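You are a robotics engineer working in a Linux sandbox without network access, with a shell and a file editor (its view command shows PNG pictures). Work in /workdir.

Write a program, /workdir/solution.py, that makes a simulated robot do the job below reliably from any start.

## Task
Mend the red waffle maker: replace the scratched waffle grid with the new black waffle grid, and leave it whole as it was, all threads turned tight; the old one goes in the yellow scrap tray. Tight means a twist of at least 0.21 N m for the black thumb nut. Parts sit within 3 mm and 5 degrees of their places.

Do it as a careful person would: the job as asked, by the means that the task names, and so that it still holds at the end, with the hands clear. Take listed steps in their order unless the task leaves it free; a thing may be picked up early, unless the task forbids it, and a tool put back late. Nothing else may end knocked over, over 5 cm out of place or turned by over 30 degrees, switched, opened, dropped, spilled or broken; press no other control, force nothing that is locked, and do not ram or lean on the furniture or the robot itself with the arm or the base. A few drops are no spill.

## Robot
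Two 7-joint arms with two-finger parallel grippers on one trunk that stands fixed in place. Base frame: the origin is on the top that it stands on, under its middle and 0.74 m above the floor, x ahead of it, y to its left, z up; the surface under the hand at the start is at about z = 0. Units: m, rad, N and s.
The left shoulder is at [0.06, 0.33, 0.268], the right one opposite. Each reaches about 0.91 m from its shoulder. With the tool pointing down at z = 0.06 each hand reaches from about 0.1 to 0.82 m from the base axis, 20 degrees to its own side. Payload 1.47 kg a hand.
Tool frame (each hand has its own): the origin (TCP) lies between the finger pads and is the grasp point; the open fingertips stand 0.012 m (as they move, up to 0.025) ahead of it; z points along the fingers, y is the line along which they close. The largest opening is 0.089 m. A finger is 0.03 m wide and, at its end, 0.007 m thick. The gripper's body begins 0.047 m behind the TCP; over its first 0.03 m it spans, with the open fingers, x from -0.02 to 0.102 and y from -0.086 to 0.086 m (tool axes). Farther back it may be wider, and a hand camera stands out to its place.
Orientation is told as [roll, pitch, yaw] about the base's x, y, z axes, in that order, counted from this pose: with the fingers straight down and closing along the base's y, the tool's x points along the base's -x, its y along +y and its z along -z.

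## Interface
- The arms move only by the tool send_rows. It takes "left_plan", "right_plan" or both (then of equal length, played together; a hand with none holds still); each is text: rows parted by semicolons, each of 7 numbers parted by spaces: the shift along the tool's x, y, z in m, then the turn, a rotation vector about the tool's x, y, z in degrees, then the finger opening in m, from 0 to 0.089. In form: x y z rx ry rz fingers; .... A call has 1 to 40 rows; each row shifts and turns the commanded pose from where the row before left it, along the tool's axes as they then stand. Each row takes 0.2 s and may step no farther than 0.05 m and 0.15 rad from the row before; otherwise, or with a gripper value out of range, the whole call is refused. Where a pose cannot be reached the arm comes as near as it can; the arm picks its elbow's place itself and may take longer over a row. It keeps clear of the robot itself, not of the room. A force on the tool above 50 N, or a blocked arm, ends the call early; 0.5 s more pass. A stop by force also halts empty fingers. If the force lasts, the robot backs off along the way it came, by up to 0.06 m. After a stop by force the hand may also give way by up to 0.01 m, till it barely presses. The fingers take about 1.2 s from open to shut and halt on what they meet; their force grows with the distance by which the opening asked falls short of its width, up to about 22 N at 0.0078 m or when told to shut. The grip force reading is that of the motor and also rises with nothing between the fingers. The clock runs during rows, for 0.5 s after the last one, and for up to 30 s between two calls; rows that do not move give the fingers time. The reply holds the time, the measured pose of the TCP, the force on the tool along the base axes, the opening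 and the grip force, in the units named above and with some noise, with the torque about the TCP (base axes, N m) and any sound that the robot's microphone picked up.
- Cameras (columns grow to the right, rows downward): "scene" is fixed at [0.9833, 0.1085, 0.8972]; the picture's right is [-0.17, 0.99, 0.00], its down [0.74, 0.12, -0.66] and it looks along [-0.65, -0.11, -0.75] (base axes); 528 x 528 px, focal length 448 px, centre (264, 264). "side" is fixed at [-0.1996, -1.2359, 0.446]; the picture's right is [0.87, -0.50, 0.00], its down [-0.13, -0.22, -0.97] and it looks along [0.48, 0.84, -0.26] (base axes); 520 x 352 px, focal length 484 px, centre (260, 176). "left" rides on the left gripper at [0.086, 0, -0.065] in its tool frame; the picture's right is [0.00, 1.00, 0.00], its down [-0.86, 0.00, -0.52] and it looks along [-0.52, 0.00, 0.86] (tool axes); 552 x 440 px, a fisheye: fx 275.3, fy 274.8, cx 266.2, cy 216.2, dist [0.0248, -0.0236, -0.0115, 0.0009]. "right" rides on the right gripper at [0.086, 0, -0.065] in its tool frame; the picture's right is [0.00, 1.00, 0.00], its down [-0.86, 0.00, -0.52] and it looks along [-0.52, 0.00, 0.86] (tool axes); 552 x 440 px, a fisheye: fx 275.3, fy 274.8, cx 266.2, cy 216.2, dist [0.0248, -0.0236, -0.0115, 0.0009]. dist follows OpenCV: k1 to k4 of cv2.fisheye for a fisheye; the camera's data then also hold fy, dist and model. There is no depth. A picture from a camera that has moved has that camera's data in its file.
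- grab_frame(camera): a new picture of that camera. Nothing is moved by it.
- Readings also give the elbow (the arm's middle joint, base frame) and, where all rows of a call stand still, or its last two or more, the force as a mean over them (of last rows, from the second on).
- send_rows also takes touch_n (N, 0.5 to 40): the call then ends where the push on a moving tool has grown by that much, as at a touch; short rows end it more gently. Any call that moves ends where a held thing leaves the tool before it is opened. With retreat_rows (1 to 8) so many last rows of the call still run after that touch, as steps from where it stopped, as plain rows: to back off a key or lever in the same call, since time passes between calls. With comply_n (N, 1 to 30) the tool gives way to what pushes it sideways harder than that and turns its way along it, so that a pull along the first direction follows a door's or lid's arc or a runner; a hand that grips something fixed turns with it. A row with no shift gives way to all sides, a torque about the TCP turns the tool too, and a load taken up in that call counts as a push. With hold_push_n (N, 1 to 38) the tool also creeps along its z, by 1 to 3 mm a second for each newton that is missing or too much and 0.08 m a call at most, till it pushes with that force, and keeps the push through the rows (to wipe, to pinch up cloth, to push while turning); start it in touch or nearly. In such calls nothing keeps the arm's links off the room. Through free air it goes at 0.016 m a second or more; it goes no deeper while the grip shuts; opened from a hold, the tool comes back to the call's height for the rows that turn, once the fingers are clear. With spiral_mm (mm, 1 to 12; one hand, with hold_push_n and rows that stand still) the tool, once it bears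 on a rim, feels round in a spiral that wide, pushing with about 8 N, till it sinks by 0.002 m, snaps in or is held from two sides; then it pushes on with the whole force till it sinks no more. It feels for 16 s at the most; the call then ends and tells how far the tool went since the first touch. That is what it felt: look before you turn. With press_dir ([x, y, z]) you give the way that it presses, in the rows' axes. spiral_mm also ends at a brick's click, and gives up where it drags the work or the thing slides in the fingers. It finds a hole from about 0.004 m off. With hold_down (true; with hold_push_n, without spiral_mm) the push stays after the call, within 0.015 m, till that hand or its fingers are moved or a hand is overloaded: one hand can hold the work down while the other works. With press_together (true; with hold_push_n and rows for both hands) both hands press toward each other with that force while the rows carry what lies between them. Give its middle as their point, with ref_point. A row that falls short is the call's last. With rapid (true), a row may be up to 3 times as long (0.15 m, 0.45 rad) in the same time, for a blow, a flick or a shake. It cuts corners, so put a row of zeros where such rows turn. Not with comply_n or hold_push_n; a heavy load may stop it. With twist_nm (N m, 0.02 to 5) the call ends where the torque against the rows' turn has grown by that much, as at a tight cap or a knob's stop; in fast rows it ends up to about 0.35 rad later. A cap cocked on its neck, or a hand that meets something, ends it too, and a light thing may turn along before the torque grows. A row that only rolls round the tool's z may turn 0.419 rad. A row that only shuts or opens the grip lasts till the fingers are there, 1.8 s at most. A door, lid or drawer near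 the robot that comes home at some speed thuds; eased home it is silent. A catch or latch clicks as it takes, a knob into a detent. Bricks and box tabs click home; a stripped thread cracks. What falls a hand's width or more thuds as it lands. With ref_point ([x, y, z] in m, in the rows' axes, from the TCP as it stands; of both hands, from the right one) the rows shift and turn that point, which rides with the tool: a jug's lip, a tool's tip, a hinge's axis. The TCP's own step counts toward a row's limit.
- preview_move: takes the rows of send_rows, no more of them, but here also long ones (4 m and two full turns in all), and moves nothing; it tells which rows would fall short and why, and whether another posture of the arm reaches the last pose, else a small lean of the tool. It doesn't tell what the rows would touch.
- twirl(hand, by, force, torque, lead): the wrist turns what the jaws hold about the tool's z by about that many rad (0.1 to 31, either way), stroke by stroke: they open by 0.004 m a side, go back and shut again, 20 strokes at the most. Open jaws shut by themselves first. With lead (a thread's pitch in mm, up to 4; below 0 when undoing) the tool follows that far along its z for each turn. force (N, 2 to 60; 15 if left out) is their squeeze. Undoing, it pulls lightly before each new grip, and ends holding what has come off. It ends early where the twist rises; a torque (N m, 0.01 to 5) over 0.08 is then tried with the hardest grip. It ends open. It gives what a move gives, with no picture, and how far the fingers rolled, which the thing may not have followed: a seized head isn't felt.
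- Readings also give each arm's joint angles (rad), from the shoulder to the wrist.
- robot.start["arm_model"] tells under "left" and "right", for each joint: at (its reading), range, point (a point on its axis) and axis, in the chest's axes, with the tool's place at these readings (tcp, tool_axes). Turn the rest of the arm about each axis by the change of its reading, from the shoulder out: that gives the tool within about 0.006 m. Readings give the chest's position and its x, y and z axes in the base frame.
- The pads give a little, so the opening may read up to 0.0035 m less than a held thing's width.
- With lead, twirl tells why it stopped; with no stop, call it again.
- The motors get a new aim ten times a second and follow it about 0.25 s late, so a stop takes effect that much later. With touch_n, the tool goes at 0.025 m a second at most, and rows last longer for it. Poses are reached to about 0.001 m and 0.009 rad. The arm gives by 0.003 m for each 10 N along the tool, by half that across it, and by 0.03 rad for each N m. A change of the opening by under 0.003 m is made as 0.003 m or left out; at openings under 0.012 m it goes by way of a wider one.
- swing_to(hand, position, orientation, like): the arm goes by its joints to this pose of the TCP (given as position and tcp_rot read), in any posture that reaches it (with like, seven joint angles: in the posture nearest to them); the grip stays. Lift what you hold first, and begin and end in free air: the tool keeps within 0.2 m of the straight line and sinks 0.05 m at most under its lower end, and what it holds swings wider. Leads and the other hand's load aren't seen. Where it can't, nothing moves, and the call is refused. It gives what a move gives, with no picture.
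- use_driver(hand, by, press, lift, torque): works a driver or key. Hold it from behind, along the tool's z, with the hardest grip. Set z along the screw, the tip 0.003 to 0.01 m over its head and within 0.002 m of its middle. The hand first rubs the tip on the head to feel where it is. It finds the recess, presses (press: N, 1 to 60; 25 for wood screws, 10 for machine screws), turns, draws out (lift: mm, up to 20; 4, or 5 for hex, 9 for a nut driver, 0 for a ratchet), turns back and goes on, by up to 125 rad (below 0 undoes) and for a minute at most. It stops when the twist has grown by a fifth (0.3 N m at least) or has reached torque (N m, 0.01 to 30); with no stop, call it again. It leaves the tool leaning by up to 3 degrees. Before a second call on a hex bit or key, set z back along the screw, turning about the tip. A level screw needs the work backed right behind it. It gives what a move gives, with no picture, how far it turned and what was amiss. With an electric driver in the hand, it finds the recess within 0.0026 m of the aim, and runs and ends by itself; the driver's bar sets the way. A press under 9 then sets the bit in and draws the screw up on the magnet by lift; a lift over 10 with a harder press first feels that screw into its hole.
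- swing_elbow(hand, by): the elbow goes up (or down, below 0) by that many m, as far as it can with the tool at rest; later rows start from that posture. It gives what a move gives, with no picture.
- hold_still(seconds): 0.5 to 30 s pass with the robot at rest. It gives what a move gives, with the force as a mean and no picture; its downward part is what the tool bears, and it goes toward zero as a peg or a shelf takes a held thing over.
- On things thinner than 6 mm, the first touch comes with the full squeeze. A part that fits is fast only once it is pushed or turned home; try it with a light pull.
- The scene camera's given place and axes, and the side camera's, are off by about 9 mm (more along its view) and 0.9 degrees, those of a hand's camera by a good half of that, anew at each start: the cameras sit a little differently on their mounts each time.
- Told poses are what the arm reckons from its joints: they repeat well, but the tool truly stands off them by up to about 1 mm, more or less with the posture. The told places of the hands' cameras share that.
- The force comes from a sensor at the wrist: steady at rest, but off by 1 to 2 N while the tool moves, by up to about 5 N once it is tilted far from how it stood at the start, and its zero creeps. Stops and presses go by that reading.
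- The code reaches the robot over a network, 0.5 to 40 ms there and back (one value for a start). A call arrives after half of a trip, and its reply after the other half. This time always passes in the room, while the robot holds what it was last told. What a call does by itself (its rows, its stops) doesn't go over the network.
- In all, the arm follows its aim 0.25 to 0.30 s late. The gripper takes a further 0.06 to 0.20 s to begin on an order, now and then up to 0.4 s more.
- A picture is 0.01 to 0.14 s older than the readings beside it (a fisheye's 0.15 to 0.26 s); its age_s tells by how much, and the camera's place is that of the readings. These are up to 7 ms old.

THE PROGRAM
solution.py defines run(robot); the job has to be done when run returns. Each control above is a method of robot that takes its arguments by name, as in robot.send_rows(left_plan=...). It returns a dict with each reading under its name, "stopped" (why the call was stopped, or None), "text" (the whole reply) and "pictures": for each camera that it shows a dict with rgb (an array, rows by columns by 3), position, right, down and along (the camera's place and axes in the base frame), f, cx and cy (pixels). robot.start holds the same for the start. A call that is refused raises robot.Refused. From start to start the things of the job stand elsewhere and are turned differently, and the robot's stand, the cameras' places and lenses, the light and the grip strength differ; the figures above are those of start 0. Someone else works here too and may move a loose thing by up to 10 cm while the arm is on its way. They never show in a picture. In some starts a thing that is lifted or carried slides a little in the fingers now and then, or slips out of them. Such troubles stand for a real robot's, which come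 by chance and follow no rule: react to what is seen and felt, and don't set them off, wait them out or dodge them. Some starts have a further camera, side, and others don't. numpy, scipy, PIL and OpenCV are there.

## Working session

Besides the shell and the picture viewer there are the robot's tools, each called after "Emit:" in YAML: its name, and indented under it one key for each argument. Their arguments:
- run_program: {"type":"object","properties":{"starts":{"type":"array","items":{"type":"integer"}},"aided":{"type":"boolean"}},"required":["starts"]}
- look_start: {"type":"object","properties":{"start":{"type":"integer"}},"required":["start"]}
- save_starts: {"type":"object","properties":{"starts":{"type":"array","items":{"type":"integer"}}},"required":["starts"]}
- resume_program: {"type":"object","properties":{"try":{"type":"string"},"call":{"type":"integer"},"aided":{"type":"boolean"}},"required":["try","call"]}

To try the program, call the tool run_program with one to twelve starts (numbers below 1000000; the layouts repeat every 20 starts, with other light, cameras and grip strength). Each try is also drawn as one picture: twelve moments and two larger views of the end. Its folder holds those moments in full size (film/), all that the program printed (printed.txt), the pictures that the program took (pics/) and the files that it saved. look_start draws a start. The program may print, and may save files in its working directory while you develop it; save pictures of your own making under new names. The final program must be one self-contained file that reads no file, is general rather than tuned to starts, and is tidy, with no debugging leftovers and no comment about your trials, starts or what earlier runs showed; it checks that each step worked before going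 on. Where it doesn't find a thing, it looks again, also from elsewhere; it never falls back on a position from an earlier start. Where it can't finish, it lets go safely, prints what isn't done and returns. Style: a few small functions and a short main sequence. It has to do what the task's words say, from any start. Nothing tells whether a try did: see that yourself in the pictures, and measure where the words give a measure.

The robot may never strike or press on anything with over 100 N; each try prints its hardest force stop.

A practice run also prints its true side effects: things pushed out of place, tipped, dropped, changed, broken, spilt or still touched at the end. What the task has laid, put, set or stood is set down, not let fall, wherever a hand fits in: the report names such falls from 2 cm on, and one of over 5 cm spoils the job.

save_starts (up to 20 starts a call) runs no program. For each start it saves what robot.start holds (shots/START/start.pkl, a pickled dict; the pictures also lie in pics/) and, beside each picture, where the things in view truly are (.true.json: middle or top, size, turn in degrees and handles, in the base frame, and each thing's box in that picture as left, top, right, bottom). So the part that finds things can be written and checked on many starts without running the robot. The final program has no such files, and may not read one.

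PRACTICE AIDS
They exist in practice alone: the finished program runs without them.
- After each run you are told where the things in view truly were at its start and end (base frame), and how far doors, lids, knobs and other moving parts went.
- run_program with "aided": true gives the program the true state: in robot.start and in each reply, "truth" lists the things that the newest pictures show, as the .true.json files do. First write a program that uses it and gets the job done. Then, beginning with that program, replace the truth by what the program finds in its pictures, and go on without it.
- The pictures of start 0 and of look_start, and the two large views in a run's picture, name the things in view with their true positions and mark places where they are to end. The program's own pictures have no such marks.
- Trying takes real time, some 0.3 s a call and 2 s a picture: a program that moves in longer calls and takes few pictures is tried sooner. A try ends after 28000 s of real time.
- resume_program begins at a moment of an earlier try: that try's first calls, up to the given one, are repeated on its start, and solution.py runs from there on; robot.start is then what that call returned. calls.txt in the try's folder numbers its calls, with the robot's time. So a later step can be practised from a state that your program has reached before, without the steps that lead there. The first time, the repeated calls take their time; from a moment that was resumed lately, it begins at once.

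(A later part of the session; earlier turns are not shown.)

```bash
cd /workdir && cat dev/mk.sh && cat dev/sum.sh && wc -l dev/*.py && cat dev/act.py
```

```text
cd /workdir; cat dev/see.py dev/act.py > dev/main.py; cat dev/main.py dev/dbg.py $1 > solution.py; python -c "import solution"
cd /workdir; for d in runs/$1*; do echo == $d $(tail -1 $d/log.txt); grep -E "SETBACK|CRASH" $d/log.txt | sed -E 's/ +/ /g' | cut -c1-130;  grep -E "find MAKER" $d/log.txt | sed -E 's/.* y(.*) t.*/\1/' | tr '\n' ' '; echo;  grep -E "lower ->|slip_over" $d/log.txt | sed -E 's/.*-> //; s/.*slip_over.*/|/' | tr '\n' ' '; echo; done; date
   617 dev/act.py
   543 dev/act_v1.py
   590 dev/act_v2.py
    24 dev/cam.py
    78 dev/dbg.py
    25 dev/e1.py
   106 dev/e10.py
    14 dev/e11.py
    11 dev/e2.py
    24 dev/e3.py
    33 dev/e4.py
    29 dev/e5.py
    37 dev/e6.py
     7 dev/e7.py
     4 dev/e8.py
    11 dev/e9.py
    53 dev/lib0.py
    71 dev/lib1.py
   940 dev/main.py
    15 dev/mont.py
   323 dev/see.py
   298 dev/see_v2.py
    34 dev/ut.py
  3887 total


def calibrated(shots, maker):
    """The camera's error and the maker's pose, from pictures of the whole maker taken from several sides."""
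    sights = []
    for shot in shots:
        guesses = [raised(maker @ GRID_SEAT, rise) for rise in np.arange(-0.018, 0.019, 0.006)]
        grid, score = find([shot], GRID, guesses, 0.03, free=FREE)
        points, pixels, normals = shot.visible(GRID, grid)
        sights.append((shot, placed(GRID_SEAT, points), pixels, normals, score ** 2))
    mount, maker = solve_mount(sights, maker)
    for width in (3, 2, 1.5, 1.5):
        sights = []
        for shot in shots:
            shot.camera = shot.told @ mount
            for shape, seat in ((GRID, GRID_SEAT), (NUT, NUT_SEATS[0]), (NUT, NUT_SEATS[1])):
                points, pixels, normals, weights = shot.match(shape, maker @ seat, width)
                uncovered = norm(points[:, :2], axis=1) < 0.064
                sights.append((shot, placed(seat, points), pixels, normals, np.sqrt(weights) * uncovered))
        mount, maker = solve_mount(sights, maker)
    return mount, maker


def bare_table(shots, lattice):
    """Which points of a lattice on the table show nothing but the table's own colour, in light or in shadow."""
    bare = np.zeros(lattice.shape[:2], bool)
    for shot in shots:
        pixels = shot.project(lattice)
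        shown = sample(shot.clear, pixels) > 0
        colour = np.log(sample(cv2.GaussianBlur(np.float32(shot.picture["rgb"]), (0, 0), 1.5), pixels) + 1)
        colour -= np.median(colour[shown], axis=0)
        bare |= shown & (np.ptp(colour, axis=2) < 0.13) & (colour.mean(2) > -0.6)
    return cv2.medianBlur(np.uint8(bare), 3)


# ---------------------------------------------------------------- arms

WIDE = 0.089
TO_ROW = np.array([-1, 1, -1, *np.degrees([-1, 1, -1])])
REST_JOINTS = [-0.7, -0.3, 0, 2.3, 0, 1.2, -1.9]


class Arm:
    def __init__(self, robot, side):
        self.robot, self.side, self.sign = robot, side, 1 if side == "left" else -1
        self.shoulder = np.add(robot.start["chest position"], robot.start["arm_model"][side]["point"][0])
        self.read(robot.start)
        self.aim, self.fingers, self.mount, self.load = self.pose, WIDE, np.eye(4), None

    def read(self, reply):
        turn = Rotation.from_euler("xyz", reply[self.side + "_tcp_rot"]).as_rotvec()
        self.pose = pose(reply[self.side + "_position"], rotvec=turn)
        self.opening = reply[self.side + "_opening"]
        self.joints = np.degrees(reply[self.side + "_joint angles"])

    def call(self, control, **arguments):
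        """Call a control that moves the arm. Gives the reason for its stop, if any."""
        try:
            reply = getattr(self.robot, control)(**arguments)
        except self.robot.Refused as refusal:
            raise Setback(f"a move was refused ({refusal})") from refusal
        self.read(reply)
        self.aim = self.pose
        return reply.get("stopped") or ""

    def use(self, control, **arguments):
        return self.call(control, hand=self.side, **arguments)

    def follow(self, poses, **options):
        """Send one row for each pose. Gives the reason for a stop, if any."""
        for first in range(0, len(poses), 40):
            batch = poses[first:first + 40]
            rows = [(*TO_ROW * six_of(inv(T) @ U), self.fingers) for T, U in zip([self.aim] + batch, batch)]
            plan = "; ".join(" ".join(f"{number:.6f}" for number in row) for row in rows)
            stopped = self.call("send_rows", **{self.side + "_plan": plan}, **options)
            if stopped:
                break
            if apart(self.pose, batch[-1]) < 0.0018:
                self.aim = nudged(batch[-1], 0.3 * six_of(inv(batch[-1]) @ self.pose))
        return stopped

    def reach(self, T):
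        """Where the wrist stands from the shoulder at this pose, seen from above, as x + 1j * y."""
        return complex(*(placed(T, (0, 0, 0.2)) - self.shoulder)[:2])

    def within_reach(self, T):
        shift = self.reach(T) * (np.clip(abs(self.reach(T)), 0.2, 0.67) / abs(self.reach(T)) - 1)
        return pose((shift.real, shift.imag, 0)) @ T

    def wrist(self, T):
        """About where the last joint stands at this pose, in degrees."""
        return wrapped(self.sign * (yaw_of(T) - np.angle(self.reach(T), deg=True)) - 180)

    def within_turn(self, T, other):
        """T, turned by as little as keeps the wrist in its range on the way between it and the other pose."""
        wrist = self.wrist(other) + wrapped(self.wrist(T) - self.wrist(other))
        return displaced(T, np.radians([0, 0, 0, 0, 0, self.sign * (np.clip(wrist, -165, 165) - wrist)]))

    def path(self, target, step):
        """Poses on the straight way to the target, turning the way round that the wrist allows."""
        turn = wrapped(yaw_of(target) - yaw_of(self.aim))
        if abs(turn) > 20 or apart(target, self.aim) > 0.15:
            swing = np.angle(self.reach(target) / self.reach(self.aim), deg=True)
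            turn += 360 * round((self.sign * (self.wrist(target) - self.joints[6]) + swing - turn) / 360)
        start, end = (six_of(T @ pose(yaw=-yaw_of(T))) for T in (self.aim, target))
        count = 1 + int(max(apart(self.aim, target) / step, (np.radians(abs(turn)) + norm((end - start)[3:])) / 0.13))
        return [nudged(np.eye(4), start + (end - start) * share) @ pose(yaw=yaw_of(self.aim) + turn * share)
                for share in np.arange(1, count + 1) / count]

    def go(self, target, step=0.04):
        """Move through free air."""
        for _ in range(3):
            stopped = self.follow(self.path(target, step) + [target])
            if stopped or apart(self.pose, target) < 0.0025:
                break
        if stopped or apart(self.pose, target) > 0.01:
            raise Setback(stopped or f"the {self.side} hand does not get there")

    def feel(self, target, force=3, step=0.003):
        """Move slowly until a touch. Gives how far short of the target the hand is."""
        self.follow(self.path(target, step), touch_n=force)
        return apart(self.pose, target)

    def raise_elbow(self):
        """Keep the elbow over the line from shoulder to hand, where the joints have most room."""
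        if abs(self.joints[4]) > 15 and tilt_of(self.pose) < 10:
            self.use("swing_elbow", by=0.2)

    def grip(self, opening):
        self.fingers = opening
        self.follow([self.aim] * 4)

    def holds(self, part):
        return abs(self.opening - part.kind.width) < 0.003

    def look(self):
        self.follow([self.aim])
        picture = self.robot.grab_frame(camera=self.side)["pictures"][self.side]
        return Shot(picture, self.mount, self.pose, self.opening)


# ---------------------------------------------------------------- the parts and their places

def all_round(count, z=0.0, tilt=0):
    """Poses at one height and tilt that face evenly all round."""
    return [pose((0, 0, z), 360 * i / count) @ pitched(tilt) for i in range(count)]


def levels(*heights):
    return [pose((0, 0, z)) for z in heights]


@dataclass(eq=False)
class Kind:
    shape: Shape
    sure: float                 # the least score of a true find
    free: list                  # the ways in which its pose can vary
    lies: list                  # poses in which to look for it
    ends: list = ()             # poses in which it may be set down on a goal
    grips: list = ()            # hand poses in its frame, in pairs, the best first
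    width: float = 0            # between the shut fingers
    gap: float = 0              # the opening on the way to it


@dataclass(eq=False)
class Part:
    name: str
    kind: Kind
    pose: np.ndarray = None
    lost: bool = True
    in_hand: np.ndarray = None
    failed_grips: list = field(default_factory=list)


FLAT_OR_PROPPED = levels(0, 0.018, 0.062, 0.074, 0.084) + all_round(6, 0.075, 12) + all_round(8, 0.04, 22)
GRID_KIND = Kind(GRID, 0.5, FREE, FLAT_OR_PROPPED, all_round(2), width=0.022, gap=0.027,
                 grips=[pose((0, 0, 0.0342), yaw) for yaw in (0, 180, 90, 270)])
RING_KIND = Kind(RING, 0.5, FREE, FLAT_OR_PROPPED, all_round(2), width=0.005, gap=0.014,
                 grips=[pose(yaw=around + half) @ pose((-0.0903, 0, 0.0295), yaw)
                        for around in (0, 45, -45) for yaw in (90, -90) for half in (0, 180)])
NUT_MIDDLE = pose((0, 0, 0.014))
UPRIGHT = Kind(NUT, 0.5, SHIFT, all_round(1), all_round(12), width=0.028, gap=0.04,
               grips=[pose((0, 0, 0.0415), aside + yaw) for aside in (0, 30, -30, 15, -15, 45) for yaw in (90, 270, 0, 180)])
ON_SIDE = Kind(NUT, 0.44, FREE, all_round(18, 0, 90) + all_round(18, -0.002, 70),
               all_round(12, 0.001, 10) + all_round(12, 0.014, 90), width=0.028, gap=0.036,
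               grips=[pose((0, 0, z)) @ pitched(-lean) @ pose((0, 0, 0.0185), yaw)
                      for z, lean, yaw in ((0.0225, 45, 180), (0.0225, 60, 180), (0.0225, 80, 180), (0.014, 90, 90))])
ON_HEAD = Kind(NUT, 0.5, SHIFT, all_round(1, 0, 180),
               [T @ spin for T in all_round(6, 0.022, 108) for spin in all_round(4)] + all_round(8, 0.028, 180),
               width=0.0154, gap=0.024,
               grips=[T @ pose((0, 0, 0.0245)) for T in all_round(4, 0.01, 155) + all_round(12, 0.01, 180)])
MAKER_KIND, TRAY_KIND = Kind(MAKER, 0.42, FLAT, levels(0)), Kind(TRAY, 0.55, FLAT, levels(0))

GRID_SEAT, RING_SEAT, TRAY_FLOOR = levels(0.062, 0.068, 0.004)
NUT_SEATS = [pose((0, y, 0.071)) for y in (0.11, -0.11)]
NUT_RESTS = [pose((-0.085, y, 0.057)) for y in (0.11, -0.11)]
STUD_TOP, THREAD_PITCH_MM, THREAD_LENGTH, TORQUE = 0.083, 1.25, 0.008, 0.28
LID = np.array([(0.111 + 0.375 * up + 0.927 * back, side * max(0.04, np.sqrt(max(0.087 ** 2 - (up - 0.111) ** 2, 0))),
                 0.101 + 0.927 * up - 0.375 * back)
                for up in np.arange(0, 0.25, 0.01) for side in np.linspace(-1, 1, 9) for back in (-0.02, 0.02)])
SEARCH_VIEWS = (0, 60), (0, 170), (0, 280), (0.15, 40), (0.15, 250), (-0.15, 40), (-0.15, 250), (0.3, 120), (-0.3, 120), (0.6, 60), (-0.6, 60)
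GRIPPER_BODY = (-0.11, -0.086, 0.047), (0.03, 0.086, 0.25)


def clearance(points, low, high):
    """How far the nearest of the points lies outside a box."""
    return np.maximum(low - points, points - high).max(1).min()


class Bench:
    """The two arms and what is known of the things on the table."""

    def __init__(self, robot):
        self.left, self.right = self.arms = Arm(robot, "left"), Arm(robot, "right")
        self.arm = self.right
        self.maker, self.tray = Part("waffle maker", MAKER_KIND), Part("scrap tray", TRAY_KIND)
        self.old, self.new = Part("scratched grid", GRID_KIND), Part("new grid", GRID_KIND)
        self.ring = Part("drip ring", RING_KIND)
        self.nuts = [Part("left thumb nut", UPRIGHT), Part("right thumb nut", UPRIGHT)]
        self.parts = [self.maker, self.tray, self.old, self.new, self.ring, *self.nuts]

    def others(self, part):
        return [other for other in self.parts if other is not part and not other.lost]

    # ------------------------------------------------------------ getting about

    def lane(self, start, end):
        """The stops on the way past the open lid; a load goes past it turned as it is on the maker."""
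        arm, (x, y, _) = self.arm, self.maker.pose[:3, 3]
        if abs(start[1, 3] - end[1, 3]) < 0.13:
            return []
        if not arm.load:
            return [arm.within_reach(pose((x, *T[1:3, 3]), yaw_of(T))) for T in (start, end)]
        near = min(start, end, key=lambda T: abs(T[1, 3] - y))
        overhang = placed(near @ arm.load.in_hand, arm.load.kind.shape.points)[:, 0].max() - near[0, 3]
        x -= max(0, overhang - 0.092, 0.2 * near[0, 2])
        return [arm.within_turn(arm.within_reach(moved_to(near, (x, *T[1:3, 3]))), near) for T in (start, end)]

    def travel(self, target, fingers=WIDE, height=0.17, step=0.04):
        """Take the working hand up, along the free lane in front of the lid, and down to the target."""
        arm = self.arm
        start, end = (raised(T, max(0, height - T[2, 3])) for T in (arm.aim, target))
        if apart(start, arm.aim) > 0.002:
            arm.go(start, step)
        arm.fingers = fingers
        for stop in [T for T in (*self.lane(start, end), end) if apart(T, target) > 0.002] + [target]:
            arm.raise_elbow()
            arm.go(stop, step)

    def view_from(self, xyz, yaw):
        """A picture from this place, or as near as the working hand gets; the yaw is mirrored for the right hand."""
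        arm = self.arm
        self.travel(arm.within_reach(pose(xyz, arm.sign * yaw)))
        return arm.look()

    def withdraw(self):
        """Park the working hand at its own side, with the arm untwisted."""
        arm = self.arm
        place, yaw = [float(self.maker.pose[0, 3]) - 0.03, 0.58 * arm.sign, 0.3], 110 * arm.sign
        self.travel(pose(place, yaw))
        if abs(arm.joints[2]) > 45:
            arm.use("swing_to", position=place, orientation=[0, 0, float(np.radians(yaw))], like=REST_JOINTS)

    def work_with(self, arm):
        if arm is not self.arm:
            self.withdraw()
        self.arm = arm

    def work_near(self, xyz):
        if abs(self.arm.reach(pose(xyz))) > 0.55:
            self.work_with(min(self.arms, key=lambda arm: abs(arm.reach(pose(xyz)))))

    # ------------------------------------------------------------ finding things

    def find_maker(self):
        """Find the maker roughly, by its grid and its steel plate, from where the hands are and then from elsewhere."""
        for shift in (0, 0.15, -0.3, 0.45):
            for arm in self.arms:
                if shift:
                    arm.go(moved_to(arm.aim, (*arm.aim[:2, 3], 0.38)))
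                    arm.go(pose((0.33, arm.sign * np.clip(arm.sign * arm.aim[1, 3] + shift, 0.12, 0.5), 0.38), 30 * arm.sign))
                shot = arm.look()
                guesses = [pose((*arm.pose[:2, 3], z)) for z in (0.05, 0.062, 0.074)]
                grid, score = find([shot], GRID, guesses, 0.3, range(-45, 45, 2), LEVEL)
< truncated lines 312-360 >
...ide only."""
        arm = self.arm
        if part not in self.nuts:
            return self.spot(part, [arm.look()])
        x, y, z = (part.pose @ NUT_MIDDLE)[:3, 3]
        view = pose((x, y, max(z + 0.088, 0.125)), yaw_of(arm.aim))
        shots = []
        for turn in (-80 * arm.sign * np.sign(arm.wrist(view) or 1), 0):
            arm.go(view @ pose(yaw=turn))
            shots.append(arm.look())
        return self.spot(part, shots)

    def sight_nut(self, nut, shots, middle):
        """Look closely at what two pictures show as a nut, however it lies, if the hand can safely get there."""
        lid, finds = placed(self.maker.pose, LID), []
        for xyz in np.vstack([dark_spots(shots[-1], placed(middle, (0, 0, z)), 0.25) for z in (0.014, 0.071, 0.089)]):
            if xyz[0] > 0.12 and 0.11 < norm((lid - xyz)[:, :2], axis=1).min() < 0.45:
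                for kind in (UPRIGHT, ON_SIDE, ON_HEAD):
                    T, score = find(shots[-1:], NUT, [pose(xyz) @ lie @ inv(NUT_MIDDLE) for lie in kind.lies], 0.01, tries=24)
                    finds += [(kind, T, min(score, fit([other], NUT, T)[1])) for other in shots[:-1]]
        if finds and self.accept(nut, *max(finds, key=by_score)):
            nut.lost = True
            self.travel(self.arm.within_reach(moved_to(self.arm.aim, (*nut.pose[:2, 3], 0.2))))
            self.close_look(nut)

    def search(self, part):
        """Look for a part from above: round the place where it was last, then from farther and farther along."""
        last, kind, part.lost, shots = part.pose, part.kind, True, []
        for shift, yaw in SEARCH_VIEWS:
            view = (self.maker.pose if shift else last)[0, 3], np.clip(last[1, 3] + shift, -0.65, 0.65), 0.24
            self.work_near(view)
            shots.append(self.view_from(view, yaw))
            for other in self.others(part):
                if kind.shape in (GRID, NUT) and other.kind.shape in (GRID, NUT):
                    shots[-1].hide(placed(other.pose, other.kind.shape.outline(np.ones(3))[0] * 1.1))
            middle = pose((last[0, 3], view[1], 0))
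            if part in self.nuts:
                self.sight_nut(part, shots, middle)
            else:
                guesses = [middle @ lie for lie in kind.lies]
                self.accept(part, kind, *find(shots[-1:], kind.shape, guesses, 0.22, range(-90, 90, 3), kind.free, 8))
            if not part.lost:
                return
            part.pose = last
        raise Setback(f"the {part.name} is not to be seen")

    def inspect(self, base):
        """Measure the maker or the tray with the working hand, from straight above."""
        for _ in range(3):
            if self.spot(base, [self.view_from((*base.pose[:2, 3], 0.21), 20 if base is self.maker else 110)]):
                return
            self.search(base)
        raise Setback(f"the {base.name} can not be measured")

    def check_load(self, base=None):
        """See how the part sits in the fingers, and that the base under it has not been moved."""
        arm, part, kind = self.arm, self.arm.load, self.arm.load.kind
        shot = arm.look()
        if not arm.holds(part):
            raise Setback(f"the {part.name} has slipped out")
        known, tips = arm.pose @ part.in_hand, arm.pose @ pose((0, 0, -0.02))
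        free, turns = (NO_SPIN, (0,)) if kind is RING_KIND else (FREE, range(-44, 45, 2))
        slid = [raised(tips @ pitched(tilt) @ inv(tips) @ known, rise)
                for tilt in range(-12, 13, 4) for rise in (0.003, 0, -0.003, -0.006, -0.009)]
        T, score = max(fit([shot], kind.shape, known, free), find([shot], kind.shape, slid, 0.008, turns, free), key=by_score)
        if score < 0.9 * kind.sure or (kind is UPRIGHT and (apart(T, known) > 0.005 or tilt_of(T) > 6)):
            raise Setback(f"the {part.name} sits askew in the fingers")
        if part not in self.nuts:
            part.in_hand = inv(arm.pose) @ T
        if base:
            shot.hide(placed(T, kind.shape.outline((0, 0, 1))[0] * 1.06))
            seen, score = fit([shot], base.kind.shape, base.pose)
            if score < 0.7 * base.kind.sure or apart(seen, base.pose) > 0.006:
                raise Setback(f"the {base.name} has been moved")

    @cache
    def free_spot(self, radius):
        """A bare place on the table, beside the maker and away from the tray."""
        side = -np.sign(placed(inv(self.maker.pose), self.tray.pose[:3, 3])[1])
        x, y = np.meshgrid(np.arange(-0.2, 0.42, 0.005), np.arange(0.1, 0.7, 0.005))
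        lattice = placed(self.maker.pose, np.dstack([x, side * y, 0 * x]))
        shots = []
        for along, yaw in ((0.3, 90), (0.3, 270), (0.42, 20), (0.22, 20)):
            view = placed(self.maker.pose, (0.08, side * along, 0.26))
            self.work_near(view)
            shots.append(self.view_from(view, yaw))
            room = cv2.distanceTransform(np.pad(bare_table(shots, lattice), 1), cv2.DIST_L2, 5)[1:-1, 1:-1] * 0.005
            merit = 8 * np.minimum(room, 0.15) - np.hypot(x, y) - 9 * ((x > 0.26) | (x < 0.05) | (y < 0.27))
            if len(shots) > 1 and room.flat[merit.argmax()] > radius:
                return moved_to(self.maker.pose, lattice.reshape(-1, 3)[merit.argmax()])
        raise Setback("there is no room on the table")

    # ------------------------------------------------------------ handling things

    def effort(self, arm, hand, gap, obstacles):
        """How awkward this hand pose is for the arm."""
        points, half, reach = placed(inv(hand), obstacles), gap / 2 + 0.007, abs(arm.reach(hand))
        room = min(clearance(points, *GRIPPER_BODY) - 0.004, placed(hand, GRIPPER_BODY[0])[2] - 0.008,
                   clearance(points, (-0.015, -half, -0.02), (0.015, half, 0.047)))
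        limits = 0.185 / reach, reach / 0.66, arm.wrist(hand) / 160, 0.1 / max(arm.reach(hand).real, 0.01), tilt_of(hand) / 65
        return np.sum(np.power(limits, 12)) + (room < 0) * (5 - 500 * room)

    def choose_grip(self, part, goal):
        """The arm, the grip's rank and the way to set the part down that take the least effort."""
        kind = part.kind
        obstacles = np.vstack([placed(other.pose, other.kind.shape.points) for other in self.others(part)]
                              + [placed(self.maker.pose, LID)])

        def total(option):
            arm, rank, end = option
            take, put = part.pose @ kind.grips[rank], goal @ end @ kind.grips[rank]
            return (self.effort(arm, take, kind.gap, obstacles) + self.effort(arm, put, kind.gap, obstacles)
                    + 0.1 * (rank // 2) + 0.05 * (arm is not self.arm) + 0.5 * part.failed_grips.count((arm, rank))
                    + 0.0005 * abs(arm.wrist(put) - arm.wrist(take)) + tilt_of(end) / 120)

        return min(((arm, rank, end) for arm in self.arms for rank in range(len(kind.grips)) for end in kind.ends), key=total)

    def reach_for(self, part, goal):
        """Bring open fingers round the part. Gives the way to set it down that suits the grip."""
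        arm, rank, end = self.choose_grip(part, goal)
        grip = part.kind.grips[rank]
        self.work_with(arm)
        part.failed_grips.append((arm, rank))
        self.travel(part.pose @ grip @ pose((0, 0, 0.06)), part.kind.gap)
        if self.close_look(part):
            hand = (part.pose if tilt_of(part.pose) > 3 else pose(part.pose[:3, 3], yaw_of(part.pose))) @ grip
            arm.go(hand @ pose((0, 0, 0.035)))
            if arm.feel(hand) > 0.004:
                raise Setback(f"the fingers do not get round the {part.name}")
            part.in_hand = inv(arm.pose) @ hand @ inv(grip)
        part.failed_grips.pop()
        if part.lost:
            raise Setback(f"the {part.name} is no longer where it was")
        return end

    def on_stud(self, part):
        return part.kind is UPRIGHT and any(apart(part.pose, self.maker.pose @ seat) < 0.011 for seat in NUT_SEATS)

    def pick_up(self, part, goal):
        """Grip the part, unscrewing it if it is on a stud, and lift it clear. Gives the pose that it is to end in."""
        for _ in range(8):
            end, arm = self.reach_for(part, goal), self.arm
            if not self.on_stud(part) or "come off" in arm.use("twirl", by=-31, force=20, lead=-THREAD_PITCH_MM):
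                break
        else:
            raise Setback(f"the {part.name} does not come off")
        arm.load = part
        arm.grip(0)
        if not arm.holds(part):
            raise Setback(f"the fingers missed the {part.name}")
        arm.go(raised(arm.aim, 0.012 if part in self.nuts else 0.03), 0.004)
        self.check_load()
        return goal @ end

    def carry(self, goal):
        """Hold the part over the goal, just clear of the studs and of all else on the maker."""
        part = self.arm.load
        height, step = (0.095, 0.01) if part.kind is UPRIGHT else (0.11, 0.025)
        if part.kind in (ON_SIDE, ON_HEAD):
            height = 0.13 if apart(part.pose, goal) > 0.05 else 0.055
        over = raised(goal @ inv(part.in_hand), height - goal[2, 3])
        self.travel(over, 0, over[2, 3], step)

    def lower(self, goal, **touch):
        """Lower the part onto the goal until it bears. Gives how far over the goal that was."""
        arm = self.arm
        hand = goal @ inv(arm.load.in_hand)
        arm.go(raised(hand, arm.aim[2, 3] - hand[2, 3]), 0.01)
        return arm.feel(raised(hand, -0.008), **touch) - 0.008

    def slip_over_studs(self, goal):
        """Lower the part lightly over the studs; where it lands on their ends, try again a little farther aside."""
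        arm, part = self.arm, self.arm.load
        for count in range(24):
            aside = 0.0004 * np.sqrt(count) * np.exp(2.4j * count)
            trial = goal @ pose((aside.real, aside.imag, 0), 0.15 * np.sqrt(count) * np.sin(1.7 * count))
            if self.lower(trial, force=1.8, step=0.001) < (0.0028 if part in self.nuts else 0.007):
                return
            arm.go(raised(arm.aim, STUD_TOP + 0.006 - (arm.pose @ part.in_hand)[2, 3]), 0.004)
            if count % 4 == 3 or not arm.holds(part):
                self.check_load()
        raise Setback(f"the {part.name} does not go over the studs")

    def let_go(self):
        """Open the fingers and draw them back."""
        arm, part = self.arm, self.arm.load
        part.pose, part.lost, arm.load = arm.pose @ part.in_hand, True, None
        if part.kind is UPRIGHT:
            part.pose = moved_to(self.maker.pose, part.pose[:3, 3])
        arm.grip(part.kind.gap)
        arm.go(arm.aim @ pose((0, 0, 0.06)), 0.015)

    def make_ready(self, part):
        """Find the part if it is lost. A toppled nut is stood up on the bare table, by a quarter turn at a time."""
        if part.lost:
            self.inspect(self.maker)
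            self.search(part)
        for _ in range(6):
            if part.kind not in (ON_SIDE, ON_HEAD):
                return
            goal = self.pick_up(part, self.free_spot(0.07))
            part.failed_grips.clear()
            self.carry(goal)
            self.lower(goal)
            self.let_go()
            self.search(part)
        raise Setback(f"the {part.name} does not stay upright")

    def move(self, part, base, place, over_studs=False):
        """Bring a part to a place on a base, or on the table if there is no base, and see that it is there."""
        self.make_ready(part)
        if base:
            self.work_with(self.choose_grip(part, base.pose @ place)[0])
            self.inspect(base)
        goal = self.pick_up(part, base.pose @ place if base else place)
        self.carry(goal)
        self.check_load(base)
        if over_studs:
            self.slip_over_studs(goal)
        elif self.lower(goal) > 0.01:
            raise Setback(f"something is in the way under the {part.name}")
        self.let_go()
        if not self.close_look(part) or apart(part.pose, goal) > (0.0028 if over_studs else 0.015) or tilt_of(part.pose) > 3:
            raise Setback(f"the {part.name} is not in its place")

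    def screw_on(self, nut, seat):
        """Start the nut on its stud, turn it tight and see that it is down on its seat."""
        self.make_ready(nut)
        if not self.on_stud(nut):
            self.move(nut, self.maker, raised(seat, THREAD_LENGTH), True)
        for _ in range(6):
            self.reach_for(nut, nut.pose)
            if "torque asked" in self.arm.use("twirl", by=31, force=20, lead=THREAD_PITCH_MM, torque=TORQUE):
                self.arm.go(raised(self.arm.aim, 0.06))
                if self.close_look(nut) and abs(nut.pose[2, 3] - seat[2, 3]) < 0.002:
                    return
                break
        self.move(nut, self.maker, NUT_RESTS[self.nuts.index(nut)])
        raise Setback(f"the {nut.name} does not come tight on its seat")

    def back_out(self):
        """Set down what the working hand holds, and take the hand clear."""
        arm, part = self.arm, self.arm.load
        if part and arm.holds(part):
            with suppress(Setback):
                self.carry(moved_to(arm.pose @ part.in_hand, (self.maker.pose @ NUT_RESTS[self.nuts.index(part)])[:3, 3])
                           if part.kind is UPRIGHT else part.pose)
        with suppress(Setback):
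            if part and arm.holds(part):
                arm.feel(raised(arm.aim, -0.15))
            if part:
                self.let_go()
        with suppress(Setback):
            if self.maker.pose is not None:
                self.withdraw()

    def persist(self, step, *arguments):
        """Do a step, starting it anew after each setback."""
        for attempts_left in reversed(range(7)):
            try:
                return step(*arguments)
            except Setback:
                self.back_out()
                if not attempts_left:
                    raise


def run(robot):
    bench = Bench(robot)
    maker = bench.maker
    steps = [("find the parts", bench.survey),
             *[(f"take off the {nut.name}", bench.move, nut, maker, rest) for nut, rest in zip(bench.nuts, NUT_RESTS)],
             ("take off the drip ring", lambda: bench.move(bench.ring, None, bench.free_spot(0.125))),
             ("lay the scratched grid in the scrap tray", bench.move, bench.old, bench.tray, TRAY_FLOOR),
             ("put in the new grid", bench.move, bench.new, maker, GRID_SEAT, True),
             ("put back the drip ring", bench.move, bench.ring, maker, RING_SEAT, True),
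             *[(f"screw the {nut.name} tight", bench.screw_on, nut, seat) for nut, seat in zip(bench.nuts, NUT_SEATS)],
             ("take the hands clear", bench.withdraw)]
    for done, (_, *step) in enumerate(steps):
        try:
            bench.persist(*step)
        except Setback as trouble:
            print(f"Stopped because {trouble}. Not done: {'; '.join(name for name, *_ in steps[done:])}.")
            return
    print("The waffle maker is mended.")
```

```bash
cd /workdir && cat dev/see.py; cat dev/dbg.py
```

```text
"""Mend the waffle maker: nuts and drip ring off, old grid into the scrap tray, new grid in, ring and nuts back on.

Parts are found by fitting the edges of their shapes to the hand cameras' pictures. A part's pose is that of the
middle of its underside, with the ears along y. A hand's pose is that of its TCP, with z pointing back from the fingers.
"""
from contextlib import suppress
from dataclasses import dataclass, field
from functools import cache

import cv2
import numpy as np
from numpy.linalg import inv, norm
from scipy.ndimage import percentile_filter
from scipy.optimize import least_squares
from scipy.spatial.transform import Rotation


class Setback(Exception):
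    """A step did not work; another attempt may."""


# ---------------------------------------------------------------- poses

def pose(xyz=(0, 0, 0), yaw=0.0, rotvec=None):
    """A 4 x 4 pose from a place and a yaw in degrees, or a rotation vector."""
    T = np.eye(4)
    T[:3, :3] = Rotation.from_rotvec([0, 0, np.radians(yaw)] if rotvec is None else rotvec).as_matrix()
    T[:3, 3] = xyz
    return T


def pitched(angle):
    return pose(rotvec=(0, np.radians(angle), 0))


def nudged(T, six):
    return T @ pose(six[:3], rotvec=six[3:])


def displaced(T, six):
    """Like nudged, but along and about the base's axes."""
    return moved_to(pose(rotvec=six[3:]) @ T, T[:3, 3] + six[:3])


def six_of(T):
    return np.r_[T[:3, 3], Rotation.from_matrix(T[:3, :3]).as_rotvec()]


def moved_to(T, xyz):
    return pose(xyz - T[:3, 3]) @ T


def raised(T, height):
    return pose((0, 0, height)) @ T


def apart(T, U):
    return norm(T[:3, 3] - U[:3, 3])


def wrapped(angle, period=360):
    return (angle + period / 2) % period - period / 2


def placed(T, points):
    return np.asarray(points) @ T[:3, :3].T + T[:3, 3]


def yaw_of(T):
    return np.degrees(np.arctan2(T[1, 0] - T[0, 1], T[0, 0] + T[1, 1]))


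def tilt_of(T):
    return np.degrees(np.arccos(np.clip(T[2, 2], -1, 1)))


# ---------------------------------------------------------------- shapes of the parts

def disc(radius, x=0.0, y=0.0):
    a = np.linspace(0, 2 * np.pi, int(np.clip(radius * 2000, 16, 120)), endpoint=False)
    return np.c_[x + radius * np.cos(a), y + radius * np.sin(a)]


def box(half_x, half_y, x=0.0, y=0.0):
    corners = np.array([(1, 1), (-1, 1), (-1, -1), (1, -1), (1, 1)]) * (half_x, half_y) + (x, y)
    return np.vstack([np.linspace(a, b, int(np.ceil(norm(b - a) / 0.004)), endpoint=False)
                      for a, b in zip(corners, corners[1:])])


class Shape:
    """A part as layers (outline, height), later ones over earlier ones, and the edges that these give."""

    def __init__(self, layers, colours, is_round):
        self.colours, self.is_round = colours, is_round
        self.relief = np.zeros((801, 801), np.float32)
        for outline, top in layers:
            cv2.fillPoly(self.relief, [np.int32(outline / 0.0005 + 400.5)], top)
        starts = np.vstack([outline for outline, _ in layers])
        ends = np.vstack([np.roll(outline, -1, 0) for outline, _ in layers])
        middle, along = (starts + ends) / 2, (ends - starts) / norm(ends - starts, axis=1)[:, None]
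        low, high = np.sort([self.height(middle + side * along[:, ::-1] * (1, -1)) for side in (-0.001, 0.001)], 0)
        edges = np.c_[middle, high, along, 0 * high][high > low]
        self.points, self.along = edges[:, :3], edges[:, 3:]

    def height(self, points):
        cell = np.clip(np.int32(points[..., :2] / 0.0005 + 400.5), 0, 800)
        return self.relief[cell[..., 1], cell[..., 0]]

    def solid(self, points):
        return points[..., 2] <= self.height(points)

    def in_sight(self, points, eye):
        rays = (eye - points) / norm(eye - points, axis=1)[:, None]
        return ~self.solid(points + np.arange(0.002, 0.04, 0.002)[:, None, None] * rays).any(0)

    def seen_from(self, eye):
        """The edges that the part itself does not hide."""
        free = self.in_sight(self.points, eye)
        return self.points[free], self.along[free]

    def outline(self, eye):
        """A few edges to search by; of a round part, those that do not depend on its turn."""
        points, along = self.seen_from(eye)
        few = np.flatnonzero((abs((points * along).sum(1)) < 1e-6) | (not self.is_round))
        few = few[::max(1, len(few) // 70)]
        return points[few], along[few]


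class Knob(Shape):
    """A wide head on a thin shank, both bored through, as it looks from any side."""

    def __init__(self, head, shank, bore, shoulder, top):
        self.colours, self.is_round, self.top = (GREY,), True, top
        self.radius = lambda z: np.where(z > shoulder, head, shank)
        rims = (head, top), (bore, top), (head, shoulder), (shank, 0), (bore, 0)
        self.points = np.array([(x, y, z) for radius, z in rims for x, y in disc(radius)])
        self.along = np.cross((0, 0, 1), self.points) / norm(self.points[:, :2], axis=1)[:, None]

    def solid(self, points):
        z = points[..., 2]
        return (z > -0.0004) & (z < self.top + 0.0004) & (norm(points[..., :2], axis=-1) < self.radius(z + 0.0004))

    def seen_from(self, eye):
        points, along = super().seen_from(eye)
        aside = np.cross((0, 0, 1), eye) / (norm(eye[:2]) + 1e-9)
        flanks = np.array([side * aside * self.radius(z) + (0, 0, z) for side in (-1, 1) for z in np.arange(0.001, self.top, 0.003)])
        flanks = flanks[self.in_sight(flanks, eye)]
        return np.vstack([points, flanks]), np.vstack([along, 0 * flanks + (0, 0, 1)])

    outline = seen_from


def ears(top):
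    return [(box(0.012, 0.024, 0, 0.098), top), (box(0.012, 0.024, 0, -0.098), top), (disc(0.0048, 0, 0.11), 0), (disc(0.0048, 0, -0.11), 0)]


GREY, RED, YELLOW = (0.33, 0.34, 0.33), (1, -1, 0), (0.5, 0, -0.5)
PEGS = [(box(0.0053, 0.0053, 0.019 * i, 0.019 * j), 0.018)
        for i in np.arange(-2.5, 3) for j in np.arange(-2.5, 3) if 1 < np.hypot(i, j) < 3]
GRID = Shape(ears(0.006) + [(disc(0.078), 0.006), (disc(0.070), 0.018), (disc(0.066), 0.006), (disc(0.011), 0.018)] + PEGS,
             (GREY,), True)
RING = Shape(ears(0.003) + [(disc(0.092), 0.017), (disc(0.0885), 0.003), (disc(0.0715), 0)], (GREY, (1, 0, -1)), True)
NUT = Knob(head=0.014, shank=0.0077, bore=0.0042, shoulder=0.017, top=0.028)
MAKER = Shape([(box(0.1004, 0.1272, -0.0017), 0.057)], (RED,), False)
TRAY = Shape([(box(0.1, 0.14), 0.03)], (YELLOW,), False)


# ---------------------------------------------------------------- pictures

class Shot:
    """A hand camera's picture, with the camera's pose and a mask of what the gripper leaves in view."""

    def __init__(self, picture, mount, hand, opening):
        self.picture, self.maps = picture, {}
        self.told = np.eye(4)
        self.told[:3] = np.transpose([picture[key] for key in ("right", "down", "along", "position")])
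        self.camera = self.told @ mount
        rows, columns = picture["rgb"].shape[:2]
        self.clear = cv2.circle(np.zeros((rows, columns), np.uint8), (columns // 2, rows // 2), int(0.53 * columns), 1, -1)
        inner, tip = opening / 2 - 0.002, 1.5 * opening ** 2 - 0.027
        finger = (inner, tip), (inner + 0.011, tip), (inner + 0.018, 0.03), (inner, 0.03)
        linkage = (inner, 0.025), (inner + 0.02, 0.025), (inner + 0.05, 0.04), (inner + 0.05, 0.05), (0, 0.05)
        for side in (-1, 1):
            for corners in (finger, linkage):
                self.hide(placed(hand, [(x, side * y, z) for x in (-0.017, 0.017) for y, z in corners]))
        self.clear[int(self.project(placed(hand, (0.02, 0, 0.038))).imag):] = 0

    def hide(self, points):
        cv2.fillConvexPoly(self.clear, cv2.convexHull(np.int32(self.project(points)[:, None].view(float))), 0)

    def project(self, points, camera=None):
        """Pixels of points in the base frame, as column + 1j * row."""
        camera = self.camera if camera is None else camera
        x, y, z = np.moveaxis((points - camera[:3, 3]) @ camera[:3, :3], -1, 0)
        radius, lens = np.hypot(x, y) + 1e-9, self.picture
        angle = np.minimum(np.arctan2(radius, z), 1.4)
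        scale = angle * np.polyval([*lens["dist"][::-1], 1], angle ** 2) / radius
        return lens["cx"] + lens["f"] * x * scale + 1j * (lens["cy"] + lens["fy"] * y * scale)

    def edge_map(self, colours, spread=0):
        """Squared contrast, its direction as a doubled angle; with a spread, capped at 1 and blurred."""
        if (colours, spread) not in self.maps:
            rgb = cv2.GaussianBlur(np.float32(self.picture["rgb"]), (0, 0), 0.8)
            down, right = np.gradient(rgb @ np.float32(colours).T, axis=(0, 1))
            edges = ((right + 1j * down) ** 2).sum(2) / (cv2.GaussianBlur(rgb.mean(2), (0, 0), 6) + 20) ** 2
            if spread:
                edges *= self.clear / (abs(edges) + 0.025 ** 2)
            edges = np.float32(np.dstack([edges.real, edges.imag]))
            self.maps[colours, spread] = cv2.GaussianBlur(edges, (0, 0), spread) if spread else edges
        return self.maps[colours, spread]

    def edges(self, points, along):
        """Where the model's edges lie in the picture, and their unit normals there."""
        pixels = self.project(points)
        normals = 1j * (self.project(points + 0.001 * along) - pixels)
        return pixels, normals / (abs(normals) + 1e-9)

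    def response(self, pixels, normals, colours, spread=0):
        found, turned = sample(self.edge_map(colours, spread), pixels), normals ** 2
        return found[..., 0] * turned.real + found[..., 1] * turned.imag

    def visible(self, shape, T):
        points, along = shape.seen_from(placed(inv(T), self.camera[:3, 3]))
        pixels, normals = self.edges(placed(T, points), along @ T[:3, :3].T)
        shown = sample(self.clear, pixels[None])[0] > 0
        return points[shown], pixels[shown], normals[shown]

    def match(self, shape, T, width):
        """For each visible edge point: the pixel of the picture's edge next to it, the normal and a weight."""
        points, pixels, normals = self.visible(shape, T)
        steps = np.linspace(-2.5, 2.5, 41) * width
        strength = self.response(pixels[:, None] + normals[:, None] * steps, normals[:, None], shape.colours)
        strength = np.maximum(strength, 0) * np.exp(-0.5 * (steps / width) ** 2)
        peak = strength.max(1, initial=0)
        near = strength ** 2 * (abs(steps - steps[strength.argmax(1)][:, None]) < 2) + 1e-20
        return points, pixels + normals * (near @ steps) / near.sum(1), normals, peak / (peak + 0.025 ** 2)


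def sample(image, pixels):
    if not pixels.size:
        return np.zeros(pixels.shape + image.shape[2:])
    return cv2.remap(image, np.float32(pixels.real), np.float32(pixels.imag), cv2.INTER_LINEAR)


# Ways in which a fit may change a pose: 0 to 2 shift it along the base's axes, 3 to 5 turn it about them.
SHIFT, FLAT, LEVEL, NO_SPIN, FREE = [0, 1, 2], [0, 1, 5], [0, 1, 2, 5], [0, 1, 2, 3, 4], [0, 1, 2, 3, 4, 5]


def fit(shots, shape, T, free=FLAT):
    """Draw the shape's edges onto the pictures' edges. Gives the pose and a score from 0 to 1."""
    basis = np.diag([0.001] * 3 + [0.01] * 3)[free]
    for width in (5, 4, 3, 3, 2, 2, 2, 1.5, 1.5, 1.5, 1.5, 1.5):
        rows, misses = [0.5 * np.eye(len(free))], [np.zeros(len(free))]
        for shot in shots:
            points, found, normals, weights = shot.match(shape, T, width)
            miss, *moved = [((found - shot.project(placed(displaced(T, six), points))) / normals).real
                            for six in (np.zeros(6), *basis)]
            weights = np.sqrt(weights / (1 + (2 * miss / width) ** 2))
            rows.append(((miss - moved) * weights).T)
            misses.append(miss * weights)
        T = displaced(T, np.linalg.lstsq(np.vstack(rows), np.hstack(misses), rcond=None)[0] @ basis)
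    agree = np.hstack([shot.response(pixels[None], normals, shape.colours, 0.5)[0]
                       for shot in shots for _, pixels, normals in [shot.visible(shape, T)]])
    return T, agree.sum() / max(len(agree), 0.3 * len(shape.points) * len(shots))


def level_lattice(reach, step):
    line = np.arange(-int(reach / step), int(reach / step) + 1) * step
    return np.dstack(np.meshgrid(line, line, [0.0]))


def dark_spots(shot, middle, reach):
    """The places at the middle's height that show something of a nut's size, much darker than most of what is round it."""
    places = level_lattice(reach, 0.003) + middle
    pixels = shot.project(places)
    light = np.log(sample(np.float32(shot.picture["rgb"]).max(2), pixels) + 1)
    circle = abs(norm(level_lattice(0.031, 0.003), axis=2) - 0.027) < 0.0015
    dark = percentile_filter(light, 20, footprint=circle) - percentile_filter(light, 80, size=5)
    dark = cv2.GaussianBlur(dark * sample(shot.clear, pixels), (0, 0), 1)
    return places[(dark == cv2.dilate(dark, np.ones((11, 11)))) & (dark > 0.25)]


def scan(shot, shape, T, reach, step):
    """The best few places, with their scores, for the shape's outline on a level lattice round T."""
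    shifts = level_lattice(reach, step)
    points, along = shape.outline(placed(inv(T), shot.camera[:3, 3]))
    points, along = placed(T, points), along @ T[:3, :3].T
    scores = np.float32([shot.response(*shot.edges(points + row[:, None], along), shape.colours, 1.5).mean(1)
                         for row in shifts])
    peaks = scores == cv2.dilate(scores, np.ones((5, 5)))
    return [(pose(shifts[peaks][i]) @ T, scores[peaks][i]) for i in np.argsort(-scores[peaks])[:3]]


def best_turn(shot, shape, T, turns):
    """T, turned about its own axis by whichever of these angles suits the picture best."""
    poses = [T @ pose(yaw=turn) for turn in turns]
    points = np.array([placed(U, shape.points) for U in poses])
    along = np.array([shape.along @ U[:3, :3].T for U in poses])
    return poses[shot.response(*shot.edges(points, along), shape.colours, 1.5).sum(1).argmax()]


def by_score(found):
    return found[-1]


def find(shots, shape, guesses, reach, turns=(0,), free=FLAT, tries=4):
    """Search round the guessed poses and fit the likeliest finds. Gives the best pose and its score."""
    shot = shots[-1]
    step = 0.015 * min(abs(shot.camera[2, 3] - T[2, 3]) + 0.1 * apart(shot.camera, T) for T in guesses)
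    starts = guesses if shape.is_round else [T @ pose(yaw=turn) for T in guesses for turn in turns]
    finds = sorted((hit for T in starts for hit in scan(shot, shape, T, reach, step)), key=by_score, reverse=True)
    poses = [best_turn(shot, shape, T, turns) if shape.is_round else T for T, _ in finds[:tries]]
    return max((fit(shots, shape, T, free) for T in poses), key=by_score)


def solve_mount(sights, T):
    """The camera's error and the maker's pose that explain all sights: (shot, points, pixels, normals, weights)."""
    def misses(x):
        mount, maker = nudged(np.eye(4), x[:6]), T @ pose((x[6], x[7], 0), np.degrees(x[8]))
        return np.hstack([((pixels - shot.project(placed(maker, points), shot.told @ mount)) / normals).real * weights
                          for shot, points, pixels, normals, weights in sights] + [x[:6] * 100])
    x = least_squares(misses, np.zeros(9), loss="soft_l1", f_scale=0.5, x_scale=0.001).x
    return nudged(np.eye(4), x[:6]), T @ pose((x[6], x[7], 0), np.degrees(x[8]))


# ---- development logging
import pickle as _pk, traceback as _tb, time as _time, sys as _sys
np.set_printoptions(suppress=True, linewidth=220, precision=4)
_st = dict(n=0, clock=0, calls=0, depth=0)
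def _log(*a):
    with open('log.txt', 'a') as f: print('%4d %6.1f' % (_st['calls'], _st['clock']), ' ' * _st['depth'], *a, file=f)
def _fmt(v):
    if isinstance(v, np.ndarray) and v.shape == (4, 4): return '<%.4f %.4f %.4f y%.1f t%.1f>' % (*v[:3, 3], yaw_of(v), tilt_of(v))
    if isinstance(v, Part): return v.name
    if isinstance(v, Arm): return v.side
    if isinstance(v, (tuple, list)): return '(' + ' '.join(_fmt(x) for x in v) + ')'
    if isinstance(v, (float, np.floating)): return '%.4f' % v
    if isinstance(v, Shot): return 'p%03d' % v.n
    return getattr(v, '__name__', str(v))
class _Robot:
    def __init__(s, r): s.r = r; s.start = r.start; s.Refused = r.Refused
    def __getattr__(s, name):
        def call(**kw):
            _st['calls'] += 1
            r = getattr(s.r, name)(**kw); _st['truth'] = r.get('truth')
            if 'clock' in r:
                _st['clock'] = r['clock']; k = kw.get('hand') or ('left' if 'left_plan' in kw else 'right')
                x = [l for l in r['text'].split('\n') if not l.startswith(('left_', 'right_', 'chest', 'clock', 'stops so', 'head pan')) and 'joints allow a turn' not in l]
                _log('  .', name, k, r[k + '_position'], np.degrees(r[k + '_tcp_rot']).round(1), 'F', r[k + '_ft_force'], 'op', r[k + '_opening'], 'q', np.round(r[k + '_joint angles'], 2),
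                     {a: b for a, b in kw.items() if not a.endswith('_plan') and a != 'hand'} or '', '>> %s' % x if x else '')
            return r
        return call
def _trace(cls, name):
    f = getattr(cls, name)
    def g(self, *a, **k):
        _log(name, _fmt(a)); _st['depth'] += 1
        try: r = f(self, *a, **k)
        except Setback as e:
            if not hasattr(e, 'seen'): e.seen = 1; _log('SETBACK', e)
            raise
        finally: _st['depth'] -= 1
        if r is not None: _log(name, '->', _fmt(r))
        return r
    g.__name__ = name; setattr(cls, name, g)
for _n in [n for n in vars(Bench) if not n.startswith('_') and n not in ('others', 'effort', 'work_near', 'on_stud', 'travel', 'work_with', 'view_from', 'accept', 'spot', 'persist')]: _trace(Bench, _n)
_look = Arm.look
def _look2(self):
    s = _look(self); _st['n'] += 1; s.n = _st['n']; fr = _sys._getframe(1)
    while fr.f_code.co_name in ('view_from', '<listcomp>'): fr = fr.f_back
    tag = fr.f_code.co_name.replace('_', '')
    pc = dict(s.picture); pc.update(tcp=self.pose[:3, 3], R=self.pose[:3, :3] @ np.diag([-1., 1, -1]), opening=self.opening, truth=_st['truth'], mount=self.mount)
    pc['rgb'] = cv2.imencode('.png', pc['rgb'])[1]
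    _pk.dump(pc, open('p%03d_%s_%s.pkl' % (s.n, self.side, tag), 'wb'))
    _log('PIC', s.n, tag, _fmt(self.pose))
    for t in _st['truth'] or []:
        if any(w in t['name'] for w in ('nut', 'ring', 'grid')) and norm(np.array(t['centre'][:2]) - self.pose[:2, 3]) < (.06 if 'nut' in t['name'] else .1): _log('   TRUE', t['name'], t['centre'], t['yaw'], t['tilt'])
    return s
Arm.look = _look2
_find = find
def find(shots, shape, *a, **k):
    t = _time.time(); r = _find(shots, shape, *a, **k)
    _log('find', [n for n, v in globals().items() if v is shape][0], _fmt(shots), _fmt(r), '%.1fs' % (_time.time() - t)); return r
_KINDS = dict(GRID_KIND=GRID_KIND, RING_KIND=RING_KIND, UPRIGHT=UPRIGHT, ON_SIDE=ON_SIDE, ON_HEAD=ON_HEAD, MAKER_KIND=MAKER_KIND, TRAY_KIND=TRAY_KIND)
_persist = Bench.persist
def _persist2(b, *a):
    _pk.dump(dict(parts=[(p.pose, p.lost, [n for n, k in _KINDS.items() if k is p.kind][0]) for p in b.parts], arms=[(m.aim, m.fingers, m.mount) for m in b.arms], arm=b.arm.side), open('state_%d.pkl' % _st['calls'], 'wb'))
    return _persist(b, *a)
Bench.persist = _persist2
def _restore(robot, path):
    r = _Robot(robot); r.start = dict(robot.start)
    r.start.setdefault('arm_model', _pk.load(open('/workdir/shots/0/start.pkl', 'rb'))['arm_model'])
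    b = Bench(r); s = _pk.load(open(path, 'rb'))
    for p, (T, lost, k) in zip(b.parts, s['parts']): p.pose, p.lost, p.kind = T, lost, _KINDS[k]
    for m, v in zip(b.arms, s['arms']): m.aim, m.fingers, m.mount = v
    b.arm = getattr(b, s['arm']); return b
_run = run
def run(robot):
    t = _time.time()
    try: _run(_Robot(robot))
    except Exception: _log('CRASH', _tb.format_exc()); print('CRASH', _tb.format_exc()[-600:])
    _log('END real %.0f s' % (_time.time() - t))
```

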